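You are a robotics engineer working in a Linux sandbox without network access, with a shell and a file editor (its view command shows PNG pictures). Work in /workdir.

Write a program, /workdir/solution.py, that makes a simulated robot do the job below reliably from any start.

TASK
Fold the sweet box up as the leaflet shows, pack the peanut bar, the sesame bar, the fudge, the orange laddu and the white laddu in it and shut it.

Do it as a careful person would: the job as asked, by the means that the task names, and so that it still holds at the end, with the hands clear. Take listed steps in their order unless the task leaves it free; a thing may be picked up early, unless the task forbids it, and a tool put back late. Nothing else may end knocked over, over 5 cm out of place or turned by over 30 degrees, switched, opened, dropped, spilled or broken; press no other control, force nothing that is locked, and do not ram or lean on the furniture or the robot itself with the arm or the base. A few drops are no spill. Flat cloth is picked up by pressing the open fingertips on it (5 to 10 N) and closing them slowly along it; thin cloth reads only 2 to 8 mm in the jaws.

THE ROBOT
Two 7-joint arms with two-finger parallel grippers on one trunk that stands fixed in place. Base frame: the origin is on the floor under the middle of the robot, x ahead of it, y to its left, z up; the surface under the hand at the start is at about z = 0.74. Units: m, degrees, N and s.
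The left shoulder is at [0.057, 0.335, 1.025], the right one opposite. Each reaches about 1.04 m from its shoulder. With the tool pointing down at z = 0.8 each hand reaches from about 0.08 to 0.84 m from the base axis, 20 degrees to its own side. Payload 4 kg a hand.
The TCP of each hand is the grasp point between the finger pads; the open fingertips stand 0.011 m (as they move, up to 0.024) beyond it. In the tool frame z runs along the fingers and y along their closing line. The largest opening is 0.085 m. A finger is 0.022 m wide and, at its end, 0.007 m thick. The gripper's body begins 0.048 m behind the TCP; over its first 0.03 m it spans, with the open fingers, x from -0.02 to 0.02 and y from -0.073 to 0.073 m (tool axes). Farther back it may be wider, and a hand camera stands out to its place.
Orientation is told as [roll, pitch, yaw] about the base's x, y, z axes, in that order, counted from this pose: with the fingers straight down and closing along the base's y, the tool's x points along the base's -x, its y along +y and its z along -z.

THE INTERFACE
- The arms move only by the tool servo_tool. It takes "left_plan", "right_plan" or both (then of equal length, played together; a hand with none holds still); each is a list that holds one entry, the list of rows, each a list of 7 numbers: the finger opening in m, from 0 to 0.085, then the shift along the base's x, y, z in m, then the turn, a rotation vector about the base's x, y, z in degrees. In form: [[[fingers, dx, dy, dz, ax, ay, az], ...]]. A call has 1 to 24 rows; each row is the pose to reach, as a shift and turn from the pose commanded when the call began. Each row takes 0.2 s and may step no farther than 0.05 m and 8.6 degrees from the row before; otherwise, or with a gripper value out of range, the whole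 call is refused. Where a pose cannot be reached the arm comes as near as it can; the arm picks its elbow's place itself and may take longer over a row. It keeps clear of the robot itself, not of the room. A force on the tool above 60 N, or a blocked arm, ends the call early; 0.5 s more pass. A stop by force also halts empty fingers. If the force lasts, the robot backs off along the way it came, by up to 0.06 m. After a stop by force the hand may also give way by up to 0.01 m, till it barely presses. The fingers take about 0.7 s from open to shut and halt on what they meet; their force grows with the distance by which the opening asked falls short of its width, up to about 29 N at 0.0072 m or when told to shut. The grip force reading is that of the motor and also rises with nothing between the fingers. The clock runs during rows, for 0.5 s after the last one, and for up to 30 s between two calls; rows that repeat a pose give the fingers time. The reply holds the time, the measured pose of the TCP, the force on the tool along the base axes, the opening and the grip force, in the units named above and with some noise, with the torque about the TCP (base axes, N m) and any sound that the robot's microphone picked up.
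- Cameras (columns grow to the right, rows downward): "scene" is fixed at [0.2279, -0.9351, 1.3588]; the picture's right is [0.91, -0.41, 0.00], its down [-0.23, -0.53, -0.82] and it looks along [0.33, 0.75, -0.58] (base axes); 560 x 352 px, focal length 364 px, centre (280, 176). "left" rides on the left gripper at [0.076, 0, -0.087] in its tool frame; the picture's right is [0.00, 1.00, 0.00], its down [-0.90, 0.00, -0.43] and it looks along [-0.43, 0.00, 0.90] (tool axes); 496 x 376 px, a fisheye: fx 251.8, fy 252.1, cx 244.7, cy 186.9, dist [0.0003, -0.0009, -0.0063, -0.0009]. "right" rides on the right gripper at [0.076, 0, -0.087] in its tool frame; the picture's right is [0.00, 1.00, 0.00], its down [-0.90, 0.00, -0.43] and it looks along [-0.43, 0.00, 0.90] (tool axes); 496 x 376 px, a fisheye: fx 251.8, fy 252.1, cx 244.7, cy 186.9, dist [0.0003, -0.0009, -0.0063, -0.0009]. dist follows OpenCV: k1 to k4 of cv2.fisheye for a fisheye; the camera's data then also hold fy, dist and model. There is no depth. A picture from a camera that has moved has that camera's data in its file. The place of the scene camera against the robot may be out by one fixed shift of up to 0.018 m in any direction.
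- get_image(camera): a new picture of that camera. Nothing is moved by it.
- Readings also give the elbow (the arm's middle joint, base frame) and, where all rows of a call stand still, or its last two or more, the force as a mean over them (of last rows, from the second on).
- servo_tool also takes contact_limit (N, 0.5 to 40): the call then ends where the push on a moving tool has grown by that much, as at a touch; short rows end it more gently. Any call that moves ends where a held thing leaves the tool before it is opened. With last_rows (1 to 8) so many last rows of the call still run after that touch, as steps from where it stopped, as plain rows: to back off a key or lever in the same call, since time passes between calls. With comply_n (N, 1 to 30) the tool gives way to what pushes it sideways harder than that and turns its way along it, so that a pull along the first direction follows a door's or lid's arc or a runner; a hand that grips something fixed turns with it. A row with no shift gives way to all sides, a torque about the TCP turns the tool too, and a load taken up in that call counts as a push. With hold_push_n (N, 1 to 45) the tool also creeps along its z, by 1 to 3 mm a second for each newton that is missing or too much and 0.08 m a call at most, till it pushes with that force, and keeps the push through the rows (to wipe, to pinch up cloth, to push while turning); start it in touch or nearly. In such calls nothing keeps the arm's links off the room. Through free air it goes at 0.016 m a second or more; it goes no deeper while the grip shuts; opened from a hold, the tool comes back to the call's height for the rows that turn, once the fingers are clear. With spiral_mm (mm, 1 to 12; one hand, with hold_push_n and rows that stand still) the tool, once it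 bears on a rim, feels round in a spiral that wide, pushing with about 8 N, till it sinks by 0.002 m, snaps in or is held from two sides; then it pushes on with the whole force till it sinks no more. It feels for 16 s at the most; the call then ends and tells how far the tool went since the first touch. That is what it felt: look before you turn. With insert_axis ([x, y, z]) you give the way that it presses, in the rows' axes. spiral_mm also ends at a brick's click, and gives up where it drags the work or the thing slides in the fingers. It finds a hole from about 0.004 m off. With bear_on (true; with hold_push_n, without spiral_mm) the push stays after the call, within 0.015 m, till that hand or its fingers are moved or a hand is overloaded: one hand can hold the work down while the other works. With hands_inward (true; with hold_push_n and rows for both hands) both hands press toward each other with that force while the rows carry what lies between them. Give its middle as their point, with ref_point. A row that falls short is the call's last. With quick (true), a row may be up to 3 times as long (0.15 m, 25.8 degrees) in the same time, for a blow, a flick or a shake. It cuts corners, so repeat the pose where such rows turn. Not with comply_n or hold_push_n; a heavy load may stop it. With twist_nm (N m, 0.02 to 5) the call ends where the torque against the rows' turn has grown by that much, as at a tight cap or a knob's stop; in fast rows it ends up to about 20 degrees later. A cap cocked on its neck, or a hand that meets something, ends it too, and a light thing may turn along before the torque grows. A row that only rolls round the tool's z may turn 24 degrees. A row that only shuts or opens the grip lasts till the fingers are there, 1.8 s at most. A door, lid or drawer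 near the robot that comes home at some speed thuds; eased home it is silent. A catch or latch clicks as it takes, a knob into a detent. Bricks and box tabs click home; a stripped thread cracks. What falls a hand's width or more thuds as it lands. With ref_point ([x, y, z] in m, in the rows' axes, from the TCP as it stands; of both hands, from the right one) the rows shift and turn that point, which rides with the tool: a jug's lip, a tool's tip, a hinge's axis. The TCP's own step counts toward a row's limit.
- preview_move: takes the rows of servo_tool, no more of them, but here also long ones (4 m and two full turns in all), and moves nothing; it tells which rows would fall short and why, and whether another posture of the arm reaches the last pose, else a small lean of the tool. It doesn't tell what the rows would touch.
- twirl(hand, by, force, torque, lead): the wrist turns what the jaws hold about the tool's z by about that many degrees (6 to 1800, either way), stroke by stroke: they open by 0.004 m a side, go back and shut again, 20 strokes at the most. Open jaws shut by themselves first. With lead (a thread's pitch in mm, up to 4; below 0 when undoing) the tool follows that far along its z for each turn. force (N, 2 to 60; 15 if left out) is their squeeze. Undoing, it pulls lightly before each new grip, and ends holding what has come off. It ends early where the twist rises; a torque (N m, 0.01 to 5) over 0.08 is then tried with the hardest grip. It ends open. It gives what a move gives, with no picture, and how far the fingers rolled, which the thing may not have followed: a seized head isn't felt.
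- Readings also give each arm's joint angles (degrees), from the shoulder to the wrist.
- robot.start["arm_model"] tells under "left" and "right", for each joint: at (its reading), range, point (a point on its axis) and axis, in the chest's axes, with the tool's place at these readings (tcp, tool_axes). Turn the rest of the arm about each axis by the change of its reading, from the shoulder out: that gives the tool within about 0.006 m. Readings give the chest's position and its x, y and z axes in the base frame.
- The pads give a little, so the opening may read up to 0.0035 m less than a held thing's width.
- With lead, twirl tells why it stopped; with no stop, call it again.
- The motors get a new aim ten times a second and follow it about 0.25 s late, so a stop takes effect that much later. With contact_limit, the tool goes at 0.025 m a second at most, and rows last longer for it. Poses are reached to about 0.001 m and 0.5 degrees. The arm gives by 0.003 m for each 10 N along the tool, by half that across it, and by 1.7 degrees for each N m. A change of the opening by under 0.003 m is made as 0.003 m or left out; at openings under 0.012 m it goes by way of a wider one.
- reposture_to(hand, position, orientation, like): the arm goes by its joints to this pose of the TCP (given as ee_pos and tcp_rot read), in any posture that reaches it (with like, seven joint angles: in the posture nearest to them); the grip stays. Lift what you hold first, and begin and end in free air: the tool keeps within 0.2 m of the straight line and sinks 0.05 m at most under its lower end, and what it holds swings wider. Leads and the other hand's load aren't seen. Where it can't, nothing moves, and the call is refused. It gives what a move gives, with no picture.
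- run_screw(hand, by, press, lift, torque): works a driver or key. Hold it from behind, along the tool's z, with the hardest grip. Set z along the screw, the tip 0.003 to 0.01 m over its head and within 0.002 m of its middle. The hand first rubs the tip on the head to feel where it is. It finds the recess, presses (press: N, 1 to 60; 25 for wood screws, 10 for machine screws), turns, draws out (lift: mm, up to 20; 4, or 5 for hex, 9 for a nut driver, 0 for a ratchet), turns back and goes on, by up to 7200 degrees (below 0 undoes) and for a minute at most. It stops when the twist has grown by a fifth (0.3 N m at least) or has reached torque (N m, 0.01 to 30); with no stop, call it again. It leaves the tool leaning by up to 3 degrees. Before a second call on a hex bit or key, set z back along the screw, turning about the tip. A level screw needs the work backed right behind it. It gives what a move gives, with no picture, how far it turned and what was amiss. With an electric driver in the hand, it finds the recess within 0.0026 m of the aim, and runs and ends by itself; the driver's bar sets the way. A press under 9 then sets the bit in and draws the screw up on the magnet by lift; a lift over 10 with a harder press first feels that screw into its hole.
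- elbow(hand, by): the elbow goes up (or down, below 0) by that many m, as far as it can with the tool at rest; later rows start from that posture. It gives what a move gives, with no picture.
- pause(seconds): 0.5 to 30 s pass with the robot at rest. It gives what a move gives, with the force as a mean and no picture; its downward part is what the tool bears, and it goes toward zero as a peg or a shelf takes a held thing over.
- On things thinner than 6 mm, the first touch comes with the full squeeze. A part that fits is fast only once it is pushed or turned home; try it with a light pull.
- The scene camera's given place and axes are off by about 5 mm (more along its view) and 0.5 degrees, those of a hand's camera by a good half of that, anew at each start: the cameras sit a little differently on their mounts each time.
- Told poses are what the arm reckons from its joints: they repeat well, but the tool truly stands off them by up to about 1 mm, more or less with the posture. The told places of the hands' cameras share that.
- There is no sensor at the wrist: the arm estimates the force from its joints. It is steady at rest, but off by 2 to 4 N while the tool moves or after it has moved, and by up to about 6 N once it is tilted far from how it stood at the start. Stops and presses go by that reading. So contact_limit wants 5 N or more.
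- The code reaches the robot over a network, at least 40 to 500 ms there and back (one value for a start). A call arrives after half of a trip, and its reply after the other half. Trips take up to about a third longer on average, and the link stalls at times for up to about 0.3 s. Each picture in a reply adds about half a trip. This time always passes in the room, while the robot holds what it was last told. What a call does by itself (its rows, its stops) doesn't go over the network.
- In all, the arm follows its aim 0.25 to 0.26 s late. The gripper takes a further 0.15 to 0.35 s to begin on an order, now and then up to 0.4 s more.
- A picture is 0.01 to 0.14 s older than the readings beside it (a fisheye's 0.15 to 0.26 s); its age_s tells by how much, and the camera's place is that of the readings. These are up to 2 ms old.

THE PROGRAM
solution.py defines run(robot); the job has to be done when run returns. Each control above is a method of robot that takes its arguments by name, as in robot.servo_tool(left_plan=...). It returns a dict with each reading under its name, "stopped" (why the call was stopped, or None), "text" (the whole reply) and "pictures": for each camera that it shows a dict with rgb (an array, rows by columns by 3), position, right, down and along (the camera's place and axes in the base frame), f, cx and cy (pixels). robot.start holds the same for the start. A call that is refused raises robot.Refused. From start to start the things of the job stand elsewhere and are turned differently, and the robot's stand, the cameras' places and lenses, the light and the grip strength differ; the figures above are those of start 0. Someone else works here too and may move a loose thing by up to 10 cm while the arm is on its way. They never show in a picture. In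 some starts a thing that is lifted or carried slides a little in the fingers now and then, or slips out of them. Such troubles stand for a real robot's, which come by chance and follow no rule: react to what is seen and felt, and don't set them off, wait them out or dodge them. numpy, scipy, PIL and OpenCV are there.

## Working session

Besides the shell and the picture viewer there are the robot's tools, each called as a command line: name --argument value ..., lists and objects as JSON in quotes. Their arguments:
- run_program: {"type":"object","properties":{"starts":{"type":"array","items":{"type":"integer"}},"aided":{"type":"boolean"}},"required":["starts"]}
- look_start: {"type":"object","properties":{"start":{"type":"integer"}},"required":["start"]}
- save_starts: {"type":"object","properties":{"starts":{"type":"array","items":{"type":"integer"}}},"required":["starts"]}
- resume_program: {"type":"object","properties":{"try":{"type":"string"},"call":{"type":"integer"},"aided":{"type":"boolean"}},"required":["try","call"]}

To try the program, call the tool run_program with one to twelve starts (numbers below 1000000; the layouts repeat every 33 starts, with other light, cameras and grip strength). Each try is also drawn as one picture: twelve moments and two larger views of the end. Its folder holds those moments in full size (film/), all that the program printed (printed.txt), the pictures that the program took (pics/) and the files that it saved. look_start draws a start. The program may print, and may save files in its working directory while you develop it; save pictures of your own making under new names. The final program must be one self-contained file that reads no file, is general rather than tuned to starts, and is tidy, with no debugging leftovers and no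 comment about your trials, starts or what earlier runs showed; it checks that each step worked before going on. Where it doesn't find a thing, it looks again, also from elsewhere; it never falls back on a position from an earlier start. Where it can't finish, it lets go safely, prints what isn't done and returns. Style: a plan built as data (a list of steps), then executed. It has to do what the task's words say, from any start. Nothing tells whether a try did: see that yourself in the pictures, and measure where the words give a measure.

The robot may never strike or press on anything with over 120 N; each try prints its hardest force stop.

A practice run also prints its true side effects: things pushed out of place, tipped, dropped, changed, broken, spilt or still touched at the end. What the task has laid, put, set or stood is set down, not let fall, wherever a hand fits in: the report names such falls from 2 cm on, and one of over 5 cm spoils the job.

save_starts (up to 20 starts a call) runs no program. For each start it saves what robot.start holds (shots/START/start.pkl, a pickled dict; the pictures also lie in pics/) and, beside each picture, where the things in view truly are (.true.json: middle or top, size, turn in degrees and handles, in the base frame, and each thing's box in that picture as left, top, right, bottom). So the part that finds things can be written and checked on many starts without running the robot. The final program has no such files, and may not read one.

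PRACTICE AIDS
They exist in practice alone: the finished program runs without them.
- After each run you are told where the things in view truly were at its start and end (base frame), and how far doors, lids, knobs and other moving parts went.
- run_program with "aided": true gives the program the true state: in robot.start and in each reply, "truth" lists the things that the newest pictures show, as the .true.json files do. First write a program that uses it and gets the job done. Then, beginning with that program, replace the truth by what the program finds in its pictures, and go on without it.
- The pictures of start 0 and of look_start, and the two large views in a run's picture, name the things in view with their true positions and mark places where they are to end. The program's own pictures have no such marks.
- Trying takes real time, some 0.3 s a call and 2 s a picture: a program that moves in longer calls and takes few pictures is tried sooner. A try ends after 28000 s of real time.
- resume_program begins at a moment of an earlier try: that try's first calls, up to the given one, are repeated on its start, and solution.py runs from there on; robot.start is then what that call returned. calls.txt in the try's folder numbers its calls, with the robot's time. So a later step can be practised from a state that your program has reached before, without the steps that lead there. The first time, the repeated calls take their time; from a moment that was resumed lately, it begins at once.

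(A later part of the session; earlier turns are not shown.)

```bash
cd /workdir && ls && wc -l src/*.py && cat src/f_pack.py
```

```text
__pycache__
base.py
box.py
core.py
dry.py
e.py
e1.py
e2.py
e3.py
e_close.py
ed.py
fk.py
fl
h1.py
h2.py
h3.py
h4.py
h5.py
jstat.py
lay.py
lg
lib0.py
mk.py
mk.sh
mt.py
pics
pv.py
runs
shots
show.py
solution.py
src
st
start0
sw.py
t_bare.py
t_drag.py
t_edge.py
t_edge2.py
t_edge3.py
t_fb.py
t_fit.py
t_gap.py
t_gr.py
t_in.py
t_s0.py
t_scan.py
t_sw.py
t_sw2.py
t_vis.py
tmp
trays.py
  259 src/a_arms.py
  359 src/b_box.py
  156 src/c_sweets.py
  181 src/d_paths.py
  105 src/dev.py
  378 src/e_job.py
  394 src/f_pack.py
 1832 total
class Job(Folder):
    """The steps that survey the table, lay the work out and pack the sweets."""

    def __init__(self, robot):
        super().__init__(robot)
        self.sweets = {}
        self.packed = {}
        self.bare = None
        self.laid_out = False

    def calibrate(self):
        """Finds the blank, and takes both cameras' errors from views of it from all round."""
        self.arms.get_ready()
        pictures = {hand: [self.picture(hand)] for hand in HANDS}

        def views():
            self.gain = {hand: colour_gain(hand, pictures[hand]) for hand in HANDS}
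            return [View(hand, picture, self.gain[hand], self.errors[hand])
                    for hand in HANDS for picture in pictures[hand]]

        self.box = Box().sought_in(views())
        spots = {}
        for hand, y in (("left", 130), ("right", -220)):
            away = self.box.to_table(pose(0, y, 0))[:2] - SHOULDER[hand][:2]
            spots[hand] = SHOULDER[hand][:2] + away * min(1, 650 / np.linalg.norm(away))
        spots["right"][1] = min(spots["right"][1], spots["left"][1] - 300)
        for yaw, z in ((0, 90), (90, 210), (180, 80)):
            self.travel(z, left=pose(*spots["left"], z, yaw, opening=OPEN),
                        right=pose(*spots["right"], z, -yaw, opening=OPEN))
            for hand in HANDS:
                pictures[hand].append(self.picture(hand))
        seen = views()
        self.box = Box().sought_in(seen)
        self.box.fit(seen, (25, 12), {})
        self.box.fit(seen, (10, 6, 3, 2), {}, self.errors)
        require(self.box.match > 0.6, "the blank isn't to be seen")

    def others(self, *names):
        """All sweets but these, as sure sightings."""
        return [(1.0, other, place) for other, place in self.sweets.items() if other not in names]

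    def find_sweets(self):
        """Looks the table over until all sweets that aren't packed are found. Returns the views."""
        wanted = [name for name in SWEETS if name not in self.packed]
        views, found = [], self.others(*wanted)
        for x, y in ((540, 190), (730, 190), (540, 20), (560, 350), (780, 320), (700, 0), (450, 150)):
            self.travel(left=looking_at("left", x, y, 340))
            views.append(self.view("left"))
            found += [seen for name in wanted for seen in sightings(views[-1], name, (x + 60, y), 270)
                      if seen[2][0] > self.table_edge]
            places = sort_out(found)
            if len(views) > 1 and len(places) == len(SWEETS):
                self.sweets = places
                return views
        raise Trouble("not found: " + ", ".join(name for name in wanted if name not in places))

    def survey(self):
        """Finds the table's near edge, the sweets and the bare wood between them."""
        self.travel(left=looking_at("left", 540, 190, 340), right=looking_at("right", 420, -300, 330))
        views = [self.view(hand) for hand in HANDS]
        self.table_edge = near_edge(views)
        views += self.find_sweets()
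        wood = np.max([sample(view.wood * view.clear, view.project(grid(MAP_XS, MAP_YS, 0))) for view in views], axis=0)
        self.bare = cv2.medianBlur(np.uint8((wood > 0.5) & (MAP_XS > self.table_edge)[:, None]), 5)
        x = min(self.table_edge + 108, 585)
        places = [np.array([x, y, 0]) for y in (-185, -200, -215)]
        self.work_place = min(places, key=lambda place: len(self.in_the_way(place)))

    def way_to(self, goal):
        """The blank's places as it slides to the goal, turning about its middle."""
        middle = np.array([0, -80])
        start, end = (np.r_[placed(middle, place), place[2]] for place in (self.box.place, goal))
        count = int(np.max(np.abs(end - start) / (18, 18, 4))) + 2
        return [np.r_[placed(-middle, place), place[2]] for place in np.linspace(start, end, count)]

    def distance_to_work(self, goal):
        """A map of the distance to where the blank will slide and be folded."""
        free = np.ones(self.bare.shape, np.uint8)
        blank = [panel.outline for panel in PANELS.values()]
        finger = rectangle(14, 34) + (EDGES["front wall"].offset, 220)
        on_the_way = [(blank, place, 1) for place in self.way_to(goal)[1:]]
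        for outlines, place, margin in on_the_way + [(blank + [finger], goal, 10)]:
            for outline in outlines:
                corners = np.int32(np.round((placed(outline, place) - (MAP_XS[0], MAP_YS[0]))[:, ::-1] / 4))
                cv2.fillPoly(free, [corners], 0)
                cv2.polylines(free, [corners], True, 0, margin)
        return 4 * cv2.distanceTransform(free, cv2.DIST_L2, 5)

    def distance_to_tray(self):
        """A map of the distance to the tray and its open lid."""
        x, y = np.moveaxis(self.box.local(grid(MAP_XS, MAP_YS, 0)[..., :2]), -1, 0)
        return np.maximum(np.abs(x), y) - WALL_Y - 20

    def in_the_way(self, goal):
        distance = self.distance_to_work(goal)
        return [name for name, place in self.sweets.items() if np.min(sample(
            distance, (top_points(name, place)[None, :, 1::-1] - (MAP_YS[0], MAP_XS[0])) / 4, 99)) < 1]

    def free_spots(self, name, allowed):
        """Spots of bare table for a sweet, the nearest first."""
        radius = np.linalg.norm(footprint(name, np.zeros(3)), axis=1).max()
        spots = grid(MAP_XS, MAP_YS, 0)[..., :2]
        room = np.minimum(4 * cv2.distanceTransform(self.bare, cv2.DIST_L2, 5), allowed)
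        for other, place in self.sweets.items():
            if other != name:
                room = np.minimum(room, np.linalg.norm(spots - place[:2], axis=2) - SWEETS[other].length / 2)
        room[np.linalg.norm(spots - SHOULDER["left"][:2], axis=2) > 690] = 0
        cost = np.linalg.norm(spots - self.sweets[name][:2], axis=2) + 8 * np.maximum(radius + 30 - room, 0)
        usable = room > radius + 8
        require(usable.any(), f"there is no room for the {name}")
        return spots[usable][np.argsort(cost[usable])]

    def set_aside(self, name, allowed):
        """Moves a sweet to a free spot within easy reach, first drawing nearer one that lies crosswise far off."""
        for depth in (2.5, 3.2, 3.8, 4.2, 4.5):
            self.find_again(name)
            spot = self.free_spots(name, allowed)[0]
            radial = bearing(spot - SHOULDER["left"][:2])
            grasp = self.choose_grasp(name, [np.r_[spot, radial + turn] for turn in (90, 45, 135, 0)], 0)
            if grasp:
                return self.carry(name, grasp)
            self.nudge(name, depth)
        raise Trouble(f"the fingers don't get at the {name}")

    def make_room(self):
        for _ in SWEETS:
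            for name in self.in_the_way(self.work_place)[:1]:
                self.set_aside(name, self.distance_to_work(self.work_place))

    def is_in_place(self, slack=1):
        return np.all(np.abs(self.box.place - self.work_place) / slack < (13, 12, 4.5))

    def drag_paths(self):
        """For each hand, the poses in which its fingertips go along with the blank to the work place."""
        places = self.way_to(self.work_place + (0, 0, 0.15 * (self.work_place - self.box.place)[2]))

        def path(hand, y, yaw, most_lean):
            x = np.clip(self.table_edge + 45 - placed((0, y), self.box.place)[0], 0, 70)
            touches = [pose(x, y, CARD + FINGER_HALF_WIDTH * sin(lean), yaw, lean * heading(yaw))
                       for lean in sweep(0, most_lean, 1)]
            return [first_in_reach(hand, [Box(place).to_table(q) for q in touches]) for place in places]

        return {"left": path("left", 60, 112 - min(self.box.place[2], 0), 40), "right": path("right", -230, -225, 16)}

    def lay_straight(self):
        """Slides the blank to the work place. The fingertips slip a little; those that go farther press harder."""
        for _ in range(7):
            self.travel(**{hand: at_height(path[0], TRAVEL_Z) for hand, path in self.drag_paths().items()})
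            require(self.look_around(), "the blank isn't where it was")
            if self.is_in_place():
                self.laid_out = True
                return
            paths = self.drag_paths()
            self.move(**{hand: [shifted(path[0], z=8)] for hand, path in paths.items()})
            lengths = {hand: max(np.linalg.norm((path[-1] - path[0])[:2]), 4) for hand, path in paths.items()}
            for hand, path in paths.items():
                slip = (path[-1] - path[0])[:2] * (0.08 + 4 / lengths[hand])
                depth = 3 + 6 * lengths[hand] / max(lengths.values())
                paths[hand] = [shifted(q, *(slip * k / (len(path) - 1)), -depth) for k, q in enumerate(path)]
            self.move(6, **{hand: path[:1] for hand, path in paths.items()})
            self.move(**paths)
            self.box.place = self.work_place.copy()
        raise Trouble("the blank doesn't slide into place")

    def draw_near(self):
        """Takes the tray by its front wall and draws it toward the sweets, where both hands reach the lid."""
        self.over(left=astride_front(93.3, 75, 35))
        self.look(*HANDS)
        tops = np.concatenate([top_points(name, place) for _, name, place in self.others(*self.packed)]
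                              + [np.zeros((0, 3))])
        ahead = tops[np.abs(tops[:, 0] - self.work_place[0]) < 115, 1]
        self.go(25, left=[astride_front(93.3, 25, 35)] + [astride_front(93.3, 25, 7)] * 4)
        tip = self.tip("left")
        require(7.5 < tip[6] < 12 and tip[2] < 32, "the front wall isn't between the fingers")
        x = min(self.work_place[0], self.table_edge + 95)
        self.work_place[:2] = x, np.min(ahead - 140, initial=at_arms_length(x, 675))
        self.box.place = self.work_place.copy()
        self.go(15, left=[astride_front(93.3, 25, 7)])
        self.go(25, left=[astride_front(93.3, 25, 35)] * 3 + [astride_front(93.3, TRAVEL_Z, 35)] * 2)
        self.look(*HANDS)

    def take_stock(self, after_trouble):
        """Readies the arms for a step; after trouble, also finds the box and brings it back if it has strayed."""
        if self.arms.is_twisted():
            self.let_go()
            self.arms.move({hand: [at_height(q, max(q[2], 230))] for hand, q in self.arms.aim.items()})
            self.arms.get_ready()
        if after_trouble and self.gain:
            self.find_box()
            if self.laid_out and not self.is_in_place(1 if not self.packed else 3):
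                if self.locked:
                    self.draw_near()
                else:
                    self.lay_straight()

    def find_again(self, name):
        """Looks at a sweet from close above, following it if it has been moved."""
        for _ in range(4):
            last = self.sweets[name]
            yaw = 180 + bearing(last - SHOULDER["left"])
            eyes = [eye_over(*(last[:2] + short * heading(yaw)), 200, yaw, tilt)
                    for short, tilt in ((-25, 10), (0, 25), (20, 35), (50, 45), (120, 45))]
            self.travel(left=first_in_reach("left", eyes))
            found = [(score + 0.1 * (np.linalg.norm((place - last)[:2]) < 6), name, place)
                     for score, _, place in sightings(self.view("left"), name, last, 130)]
            place = sort_out(self.others(name) + found).get(name)
            if place is None:
                self.find_sweets()
            else:
                self.sweets[name] = place
            if np.linalg.norm((self.sweets[name] - last)[:2]) < 25:
                return
        raise Trouble(f"the {name} isn't to be seen")

    def sees(self, name):
        """Whether the left hand's camera sees the sweet where it should be."""
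        place = self.sweets[name]
        return any(score > 0.42 and np.linalg.norm((seen - place)[:2]) < 13
                   for score, _, seen in sightings(self.view("left"), name, place, 12))

    def obstacles(self, name):
        """The top points of the box and of the other sweets."""
        rim = self.box.folded(RIM_PANEL, np.c_[RIM_POINT, np.full(len(RIM_POINT), CARD)])
        return np.concatenate([rim] + [top_points(other, place) for _, other, place in self.others(name)])

    def nudge(self, name, depth):
        """Draws a sweet toward the left shoulder under the fingertips, as far as the way is clear."""
        sweet, place, obstacles = SWEETS[name], self.sweets[name], self.obstacles(name)
        yaw = 180 + bearing(place - SHOULDER["left"])
        ends = placed([(0, side * (sweet.length - sweet.width) / 2) for side in (-1, 1)], place)
        touches = [pose(*max(ends, key=heading(yaw).dot), sweet.height + FINGER_HALF_WIDTH * sin(lean),
                        yaw, lean * heading(yaw)) for lean in (20, 35, 50, 60)]
        touch = first_in_reach("left", touches)

        def is_clear(way):
            tops = top_points(name, place + (*way, 0))
            return (np.linalg.norm((tops[:, None] - obstacles)[..., :2], axis=2).min() > 8
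                    and room_around(shifted(touch, *way), obstacles) > 4)

        ways = (length * heading(yaw + turn) for length in (130, 90, 50) for turn in (0, -20, 20, -40, 40, -60, 60))
        way = next((way for way in ways if all(is_clear(way * k) for k in sweep(0.2, 1, 0.2))), None)
        require(way is not None, f"the {name} is hemmed in")
        self.travel(left=shifted(touch, z=12))
        self.move(5, left=[shifted(touch, z=-depth)])
        self.move(15, left=[shifted(touch, *way, -depth)] * 2 + [shifted(touch, *way, 30)])

    def choose_grasp(self, name, goals, floor):
        """The best poses in which the left hand takes a sweet and sets it down at the first goal that it can.

        A hand that tilts far or sways across its jaws reaches farther, but holds too loosely for a lift into the tray.
        """
        sweet, place, obstacles = SWEETS[name], self.sweets[name], self.obstacles(name)
        toward, present_yaw = SHOULDER["left"][:2] - place[:2], self.arms.aim["left"][3]
        tilts = sweep(-25, 25, 12.5) if floor else sweep(-50, 50, 12.5)
        sways = (0,) if floor or sweet.shape == "square" else (0, 10)
        picks = []
        for turn, tilt, sway, spare in itertools.product(range(0, 360, SYMMETRY[sweet.shape]), tilts, sways, (20, 10)):
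            yaw = (place[2] + 90 + turn + 15) % 360 - 15
            pick = around(sweet, place, sway / 4, yaw, tilt, spare)
            pick[4:6] += sway * heading(yaw + 90) * np.sign(toward @ heading(yaw + 90))
            if can_lift("left", pick):
                room = min(room_around(pick, obstacles), 12)
                if room > 2:
                    picks.append((abs(tilt) + 5 * sway - spare - 6 * room, tilt, pick))
        for goal in goals:
            options = []
            for tilt, flip in itertools.product({tilt for _, tilt, _ in picks}, (90, 270)):
                yaw = (goal[2] + flip + 15) % 360 - 15
                put = around(sweet, goal, floor, yaw, tilt, 6)
                if can_lift("left", put) and room_around(put, obstacles) > 2:
                    options += [(cost + 0.08 * (abs(pick[3] - present_yaw) + abs(yaw - pick[3])), pick, put)
                                for cost, pick_tilt, pick in picks if pick_tilt == tilt]
            if options:
                return Grasp(*min(options, key=lambda option: option[0])[1:], goal)
        return None

    def close_on(self, sweet, pick):
        """Closes the fingers until they just bear on a sweet. Returns the opening asked."""
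        sway = abs(pick[4:6] @ heading(pick[3] + 90))
        for squeeze in SQUEEZES[sweet.shape]:
            opening = sweet.width - squeeze - sway / 25
            self.move(left=[pick] * 2 + [shifted(pick, opening=opening)] * 4)
            if 0.9 < self.arms.grip_force("left") < 8 + sway / 3:
                return opening
        raise Trouble("nothing is between the fingers")

    def carry(self, name, grasp):
        """Picks a sweet up, carries it no higher than need be and sets it down; if the way is barred, puts it back."""
        pick, put, goal = grasp
        sweet = SWEETS[name]
        self.travel(left=shifted(pick, z=36))
        require(self.sees(name), f"the {name} has been moved")
        require(not self.arms.move({"left": [pick]}, 12, contact_limit=8), f"the fingers came down on the {name}")
        grip, path = self.close_on(sweet, pick), []
        for q in np.linspace(pick, put, int(np.linalg.norm((put - pick)[:2]) / 30) + 2):
            over_wall = np.abs(self.box.local(q[:2])).max() < WALL_Y + sweet.length / 2 + 50
            path.append(shifted(q, z=64 if over_wall and self.locked else 42, opening=grip))
        if self.arms.move({"left": [path[0], *path, path[-1], shifted(put, z=30, opening=grip)]}, 35):
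            put, goal = pick, self.sweets[name]
            self.travel(left=shifted(pick, z=30, opening=grip))
        self.arms.move({"left": [shifted(put, z=0.5, opening=grip)]}, 12, contact_limit=8)
        self.sweets[name] = goal
        down = shifted(self.arms.aim["left"], opening=put[6])
        self.move(25, left=[down] * 3 + [at_height(down, 60), shifted(at_height(down, TRAVEL_Z), opening=OPEN)])
        require(goal is grasp.goal and self.sees(name), f"the {name} hasn't arrived")

    def is_inside(self, name):
        """Whether a sweet lies in the tray, clear of where the wings and the flap come down."""
        outline = self.box.local(footprint(name, self.sweets[name]))
        return np.all((outline > (-82, -89)) & (outline < (82, 80)))

    def in_tray(self, slot):
        return np.r_[placed(slot[:2], self.box.place), slot[2] + self.box.place[2]]

    def free_slots(self, name):
        """Places in the tray that are clear of the other sweets, the sweet's own first."""
        own = np.array(SWEETS[name].slot, float)
        slots = [own + way for way in itertools.product(range(-108, 109, 6), range(-108, 109, 6), (0, 45, -45, 90))]
        taken = np.concatenate([[(0, 0, 0)]] + [top_points(other, at) for _, other, at in self.others(name)])[:, :2]
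        for slot in sorted(slots, key=lambda slot: np.linalg.norm((slot - own) / (1, 1, 1.5))):
            goal = self.in_tray(slot)
            apart = np.abs(turned(taken - goal[:2], -goal[2])) - (SWEETS[name].width / 2, SWEETS[name].length / 2)
            if np.all(np.abs(footprint(name, slot) + (0, 4)) < (76, 79)) and apart.max(axis=1).min() > 5:
                yield goal

    def pack(self, name):
        """Lays a sweet in the tray, anew if it has fallen in; one that lies awkwardly is first set down nearer."""
        self.over(left=eye_over(10, 40, 200, 160, 15), right=pose(0, -277, 230, -180, opening=45))
        self.look(*HANDS)
        self.sweets.update({other: self.in_tray(slot) for other, slot in self.packed.items()})
        last = self.sweets[name]
        self.find_again(name)
        if not self.is_inside(name) or np.linalg.norm((self.sweets[name] - last)[:2]) > 8:
            grasp = self.choose_grasp(name, itertools.islice(self.free_slots(name), 9), CARD)
            if not grasp and not self.is_inside(name):
                self.set_aside(name, self.distance_to_tray())
                self.find_again(name)
                grasp = self.choose_grasp(name, self.free_slots(name), CARD)
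                require(grasp, f"the fingers don't get at the {name}")
            if grasp:
                self.carry(name, grasp)
        place = self.sweets[name]
        self.packed[name] = np.r_[self.box.local(place[:2]), place[2] - self.box.place[2]]


Step = namedtuple("Step", "what action arguments", defaults=[()])
PLAN = [
    Step("find the blank", Job.calibrate),
    Step("find the sweets", Job.survey),
    Step("clear the work place", Job.make_room),
    Step("lay the blank straight", Job.lay_straight),
    Step("fold the near side up", Job.raise_panel, ("near side", 160, 78)),
    Step("fold the far side up", Job.raise_panel, ("far side", 160, 78)),
    Step("turn the near front ear in", Job.turn_ear, ("near front ear", RIGHT_ON_FLOOR, 180, (0, 10), 135, 50)),
    Step("turn the far front ear in", Job.turn_ear, ("far front ear", RIGHT_ON_FLOOR, 180, (-11, 15), 135, 50)),
    Step("fold the front wall up", Job.raise_front),
    Step("roll the inner wall in", Job.roll_in),
    Step("seat the tabs", Job.seat_tabs),
    Step("turn the near back ear in", Job.turn_ear, ("near back ear", LEFT_IN_TRAY, -180, (0, -10), 180, 82)),
    Step("turn the far back ear in", Job.turn_ear, ("far back ear", LEFT_IN_TRAY, -180, (0, -10), 180, 82)),
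    Step("draw the tray nearer", Job.draw_near),
    Step("fold the back wall up", Job.raise_back),
    Step("rest the lid on the table", Job.rest_lid),
    Step("crease the near wing", Job.raise_panel, ("near wing", 172, 80)),
    Step("crease the far wing", Job.raise_panel, ("far wing", 172, 80)),
    Step("crease the flap", Job.raise_panel, ("flap", 108, 38)),
    Step("crease the near wing anew", Job.raise_panel, ("near wing", 172, 80)),
    Step("lift the lid off the table", Job.lift_lid),
    *(Step("pack the " + name, Job.pack, (name,)) for name in SWEETS),
    Step("shut the lid", Job.shut_lid),
]
ATTEMPTS = 4


def carry_out(job, step):
    """Tries a step until its checks pass, letting go and looking anew in between."""
    for attempt in range(ATTEMPTS):
        try:
            job.take_stock(attempt > 0)
            step.action(job, *step.arguments)
            return True
        except (Trouble, job.robot.Refused, ValueError, IndexError, cv2.error) as trouble:
            print(f"{step.what}: {trouble}")
            job.let_go()
    return False


def run(robot):
    job = Job(robot)
    for number, step in enumerate(PLAN):
        if not carry_out(job, step):
            print("Not done: " + "; ".join(rest.what for rest in PLAN[number:]))
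            return
    print("The box is folded, packed and shut.")
```

```bash
cd /workdir && cat t_gr.py && cat mk.py && cat trays.py
```

```text
import json,glob,pickle,time
from core import *
def things(s):
    T={}
    for f in glob.glob(f'shots/{s}/pics/*.true.json'):
        for t in json.load(open(f))['things']: T[t['name']]=t
    return T
for s in range(33):
    T=things(s)
    for n in SWEETS:
        p=np.r_[np.array(T[n]['centre'][:2])*1000,T[n]['yaw']]; a=p[:2]-SHOULDER['left'][:2]; r=np.linalg.norm(a); b=p[:2]-SHOULDER['right'][:2]
        if r>770: print(s,n,p,round(r),'off',round(wrap(p[2]+90-np.degrees(np.arctan2(a[1],a[0])),SYMMETRY[SWEETS[n].shape])),'R',round(np.linalg.norm(b)))
#!/usr/bin/env python3
# mk.py final | mk.py [stop=N] [att=N] [res=RUN:STEP] [hook=file]
import sys,glob,pickle,base64,zlib,py_compile
s=''.join(open(f).read() for f in sorted(glob.glob('/workdir/src/?_*.py')))
open('/workdir/core.py','w').write(s)
if sys.argv[1:]!=['final']:
    o=dict(a.split('=') for a in sys.argv[1:]); st=''
    if 'res' in o:
        r,i=o['res'].split(':'); d=glob.glob(f'/workdir/runs/{r}')[0]; b=pickle.load(open(d+'/states.pkl','rb'))[int(i)]
        st=base64.b64encode(zlib.compress(b)).decode(); print('resume',d.split('/')[-1],'call',pickle.loads(b)['n'])
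    s+=open('/workdir/src/dev.py').read()+f"STOP={o.get('stop',99)}\nSTATE={st!r}\n"+(f"ATTEMPTS={o['att']}\n" if 'att' in o else '')+(open(o['hook']).read() if 'hook' in o else '')
open('/workdir/solution.py','w').write(s); py_compile.compile('/workdir/solution.py',doraise=True)
import sys,glob,cv2,numpy as np
run=sys.argv[1]; over=dict(a.split('=') for a in sys.argv[2:])
for name,k in (('tray',-8),('end',-2)):
    ims=[]
    for d in sorted(glob.glob(f'runs/{run}_start*')):
        s=d.split('start')[1]; p=sorted(glob.glob(d+'/pics/*.png'))
        f=p[k] if not (name=='tray' and s in over) else f'{d}/pics/{over[s]}_left.png'
        im=cv2.resize(cv2.imread(f),None,fx=.8,fy=.8,interpolation=cv2.INTER_AREA)
        cv2.putText(im,s,(5,22),0,.7,(255,255,255),2); ims.append(im)
    while len(ims)%4: ims.append(ims[0]*0)
    cv2.imwrite(f'tmp/{name}.png',np.vstack([np.hstack(ims[i:i+4]) for i in range(0,len(ims),4)]))
```

```bash
cd /workdir && ./mk.py final && python3 t_gr.py && sed -n 1,60p src/c_sweets.py && grep -n "def around" -A14 src/*.py && grep -n "def can_lift" -A10 src/*.py && cat dry.py | head -60
```

```text
3 fudge [813. -26.  92.] 833 off 27 R 812
5 white laddu [846.  70.  83.] 828 off -4 R 882
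8 sesame bar [851. 179. -44.] 805 off 57 R 941
11 peanut bar [835.  95.  15.] 810 off -58 R 884
16 peanut bar [ 792.  -13. -168.] 808 off -53 R 798
20 sesame bar [807. -12.  16.] 822 off -49 R 812
25 sesame bar [796.  85. 179.] 776 off -73 R 845
25 fudge [968.  68. -98.] 945 off 8 R 991
26 sesame bar [768.  13. -95.] 776 off 19 R 787
27 sesame bar [775.  -5. 148.] 790 off 83 R 785
27 white laddu [826. 159. -86.] 785 off 2 R 909
28 sesame bar [894. 159. -14.] 851 off 88 R 967
29 fudge [844. 193. -98.] 796 off 2 R 942
30 sesame bar [848. 177. 112.] 803 off 33 R 937
31 orange laddu [810.  63.  83.] 796 off -2 R 847
# -------------------------------------------------------------- the sweets

# A sweet's place is (x, y, yaw); its width lies along the yaw. `slot` is its place in the box.
Sweet = namedtuple("Sweet", "shape width length height colour slot")
SWEETS = {
    "peanut bar": Sweet("bar", 40, 90, 20, (220, 151, 99), (30, -36, 0)),
    "sesame bar": Sweet("bar", 40, 90, 20, (245, 212, 167), (-30, -36, 0)),
    "fudge": Sweet("square", 44, 44, 22, (170, 198, 105), (0, 48, 0)),
    "orange laddu": Sweet("ball", 41, 41, 33, (243, 157, 58), (-54, 43, 90)),
    "white laddu": Sweet("ball", 41, 41, 33, (242, 218, 200), (54, 43, 90)),
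}
SYMMETRY = {"bar": 180, "square": 90, "ball": 15}
LABEL, LETTERING, STRIPE, CUP = (225, 220, 215), (185, 175, 168), (200, 75, 70), (60, 30, 25)
SWEET_LEVEL, BLUR = 20.0, 2.2
LEAST_LIKENESS, TINT_SPREAD = 0.76, 0.06

# The jaws are asked for so much less than a sweet's width, in turn, until they bear on it. Fudge dents easily.
SQUEEZES = {"bar": (1.0, 1.1, 1.2, 1.3, 1.5, 1.9, 2.3, 2.7, 3.1, 3.5, 4.0),
            "square": (1.0, 1.0, 1.1, 1.2, 1.3, 1.5, 1.8, 2.2, 2.6, 3.0, 3.5),
            "ball": (1.4, 1.6, 1.9, 2.3, 2.8, 3.3, 3.8, 4.4, 5.0)}

Grasp = namedtuple("Grasp", "pick put goal")


def rectangle(width, length):
    return np.array([(1, 1), (-1, 1), (-1, -1), (1, -1)]) * (width / 2, length / 2)


def circle(radius):
    return radius * heading(np.arange(0, 360, 15)).T


def placed(outline, place):
    return turned(outline, place[2]) + place[:2]


def footprint(name, place):
    sweet = SWEETS[name]
    outline = circle(sweet.width / 2) if sweet.shape == "ball" else rectangle(sweet.width, sweet.length)
    return placed(outline, place)


def top_points(name, place):
    """Points all over the sweet's top."""
    rim = footprint(name, place)
    rim = np.concatenate([np.linspace(a, b, int(np.linalg.norm(b - a) / 5) + 1, endpoint=False)
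                          for a, b in zip(rim, np.roll(rim, -1, 0))])
    points = np.concatenate([place[:2] + (rim - place[:2]) * share for share in (1, 0.75, 0.5, 0.25)])
    return np.c_[points, np.full(len(points), SWEETS[name].height)]


def layers(sweet):
    """The sweet as a stack of flat shapes: height, outline and colour."""
    colour = np.array(sweet.colour, float)
    if sweet.shape == "ball":
        cup = [(z, circle(15 + z / 3), CUP) for z in sweep(0, 16, 2)]
        return cup + [(18 + 15 * sin(a), circle(19 * cos(a)), colour * (0.75 + 0.25 * sin(a)))
                      for a in sweep(0, 80, 10)]
    parts = [(rectangle(sweet.width, sweet.length), colour)]
    if sweet.shape == "bar":
src/d_paths.py:146:def around(sweet, place, floor, yaw, tilt, spare):
src/d_paths.py-147-    """The pads are centred on both sides of a sweet, so that it doesn't swing between them."""
src/d_paths.py-148-    ahead = FINGER_HALF_WIDTH * sin(tilt)
src/d_paths.py-149-    z = floor + max(6 + abs(ahead), 10 if sweet.shape == "ball" else 0)
src/d_paths.py-150-    return pose(*(place[:2] - ahead * heading(yaw)), z, yaw, tilt * heading(yaw), sweet.width + spare)
src/d_paths.py-151-
src/d_paths.py-152-
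src/d_paths.py-153-def eye_over(x, y, z, yaw, tilt=25):
src/d_paths.py-154-    """The open hand has its camera at this point; at a tilt of 25 it looks straight down."""
src/d_paths.py-155-    q = pose(0, 0, 0, yaw, tilt * heading(yaw), OPEN)
src/d_paths.py-156-    return shifted(q, *((x, y, z) - tcp_of(q) - tool_axes(q) @ (76, 0, -87)))
src/d_paths.py-157-
src/d_paths.py-158-
src/d_paths.py-159-def looking_at(hand, x, y, z):
src/d_paths.py-160-    """The open hand looks at a spot of the table from this height, as straight down as its shoulder allows."""
src/a_arms.py:148:def can_lift(hand, q):
src/a_arms.py-149-    """Whether the hand reaches a pose and above it, with the last joint well within its range."""
src/a_arms.py-150-    return (all(WRIST_RANGE[0] < stretch(hand, shifted(q, z=z)) < WRIST_RANGE[1] for z in (0, 70))
src/a_arms.py-151-            and abs(abs(q[3] - bearing(q[:3] - SHOULDER[hand])) - 155) < 147)
src/a_arms.py-152-
src/a_arms.py-153-
src/a_arms.py-154-def hand_balls(q):
src/a_arms.py-155-    """Balls that cover the fingers, the camera and the wrist: their centres and radii."""
src/a_arms.py-156-    half = q[6] / 2
src/a_arms.py-157-    balls = [(0, 0, *ball) for ball in ((100, 38), (140, 45), (190, 47), (240, 47), (290, 50), (335, 60))]
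src/a_arms.py-158-    for x, y, back, radius in ((0, half + 3, 8, 12), (0, half + 3, 28, 12), (0, half + 16, 52, 16),
import core,sys,pickle,numpy as np
from core import *
wrist_turns=lambda hand,q:abs(abs(q[3] - bearing(q[:3] - SHOULDER[hand])) - 155) < 147
core.require=lambda *a:None
class R: start=pickle.load(open('shots/0/start.pkl','rb')); Refused=KeyError
W={}
def cone(h,q):
    z=tool_axes(q)[:,2]; w=tcp_of(q)-310*z-SHOULDER[h]; d=np.linalg.norm(w)
    return np.degrees(np.arccos(z@w/d)-np.arccos(min(1,(314**2+d*d-421**2)/(628*d))))
def move(a,paths,step=42,carrying=False,**o):
    f=sys._getframe(1)
    while f.f_code.co_name in ('move','go','travel','over'): f=f.f_back
    k=(cur,(x,y) if len(sys.argv)>1 else '',f"{f.f_code.co_name}:{f.f_lineno-f.f_code.co_firstlineno}"); rows=a.rows(paths,step); T[0]+=len(rows)*.2+.9
    w=W.setdefault(k,dict(gap=99,Lmin=999,Lmax=0,Rmin=999,Rmax=0,Lcone=99,Rcone=99,Lturn=0,Rturn=0,Lsh=99,Rsh=99))
    for r in rows:
        w['gap']=min(w['gap'],gap_between(**{**a.aim,**r}))
        for h,q in r.items():
            H=h[0].upper(); s=stretch(h,q); w[H+'min']=min(w[H+'min'],s); w[H+'max']=max(w[H+'max'],s); w[H+'cone']=min(w[H+'cone'],cone(h,q)); w[H+'sh']=min(w[H+'sh'],shoulder_bend(h,q)); w[H+'turn']|=not wrist_turns(h,q)
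    a.aim.update(rows[-1])
Arms.move=move
for x,y,ahead in eval(sys.argv[1]) if len(sys.argv)>1 else ((478,-200,40),(482,-240,-10),(530,-260,-10),(585,-200,40),(595,-215,-10)):
    j=Job(R); T=[0]; j.arms.measured=lambda h,o=None:j.arms.aim[h]; j.arms.force=lambda h:np.array([0,0,23.])
    def look(*h,unknown=None):
        for n in unknown or ():
            if n in EDGES and j.box.angle[n]==0: j.box.angle[n]=38 if 'front' in n else 15
            if 'ear' in n and j.box.angle[n]==0: j.box.angle[n]=-38
    j.look=look; j.box.place=np.array([x,y,0.]); j.work_place=j.box.place.copy(); j.table_edge=x-108; j.sweets={'fudge':np.array([x,ahead+22,0.])}; j.arms.clicks=2
    j.arms.aim={'left':j.box.to_table(pose(0,60,90,112,(-12,30))),'right':j.box.to_table(pose(0,-230,90,-225))}
    for i,s in list(enumerate(PLAN))[4:]:
        cur=i
        if 'pack' not in s.what and 'check' not in s.what: s.action(j,*s.arguments)
print('time',T)
for k,w in W.items():
    bad={a:round(b) for a,b in w.items() if (a=='gap' and b<9) or ('min' in a and b<262) or ('max' in a and b>720) or ('turn' in a and b) or ('sh' in a and b<12) or ('cone' in a and b<12)}
    if bad: print(*k,*[f'{a}={b}' for a,b in bad.items()])
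```

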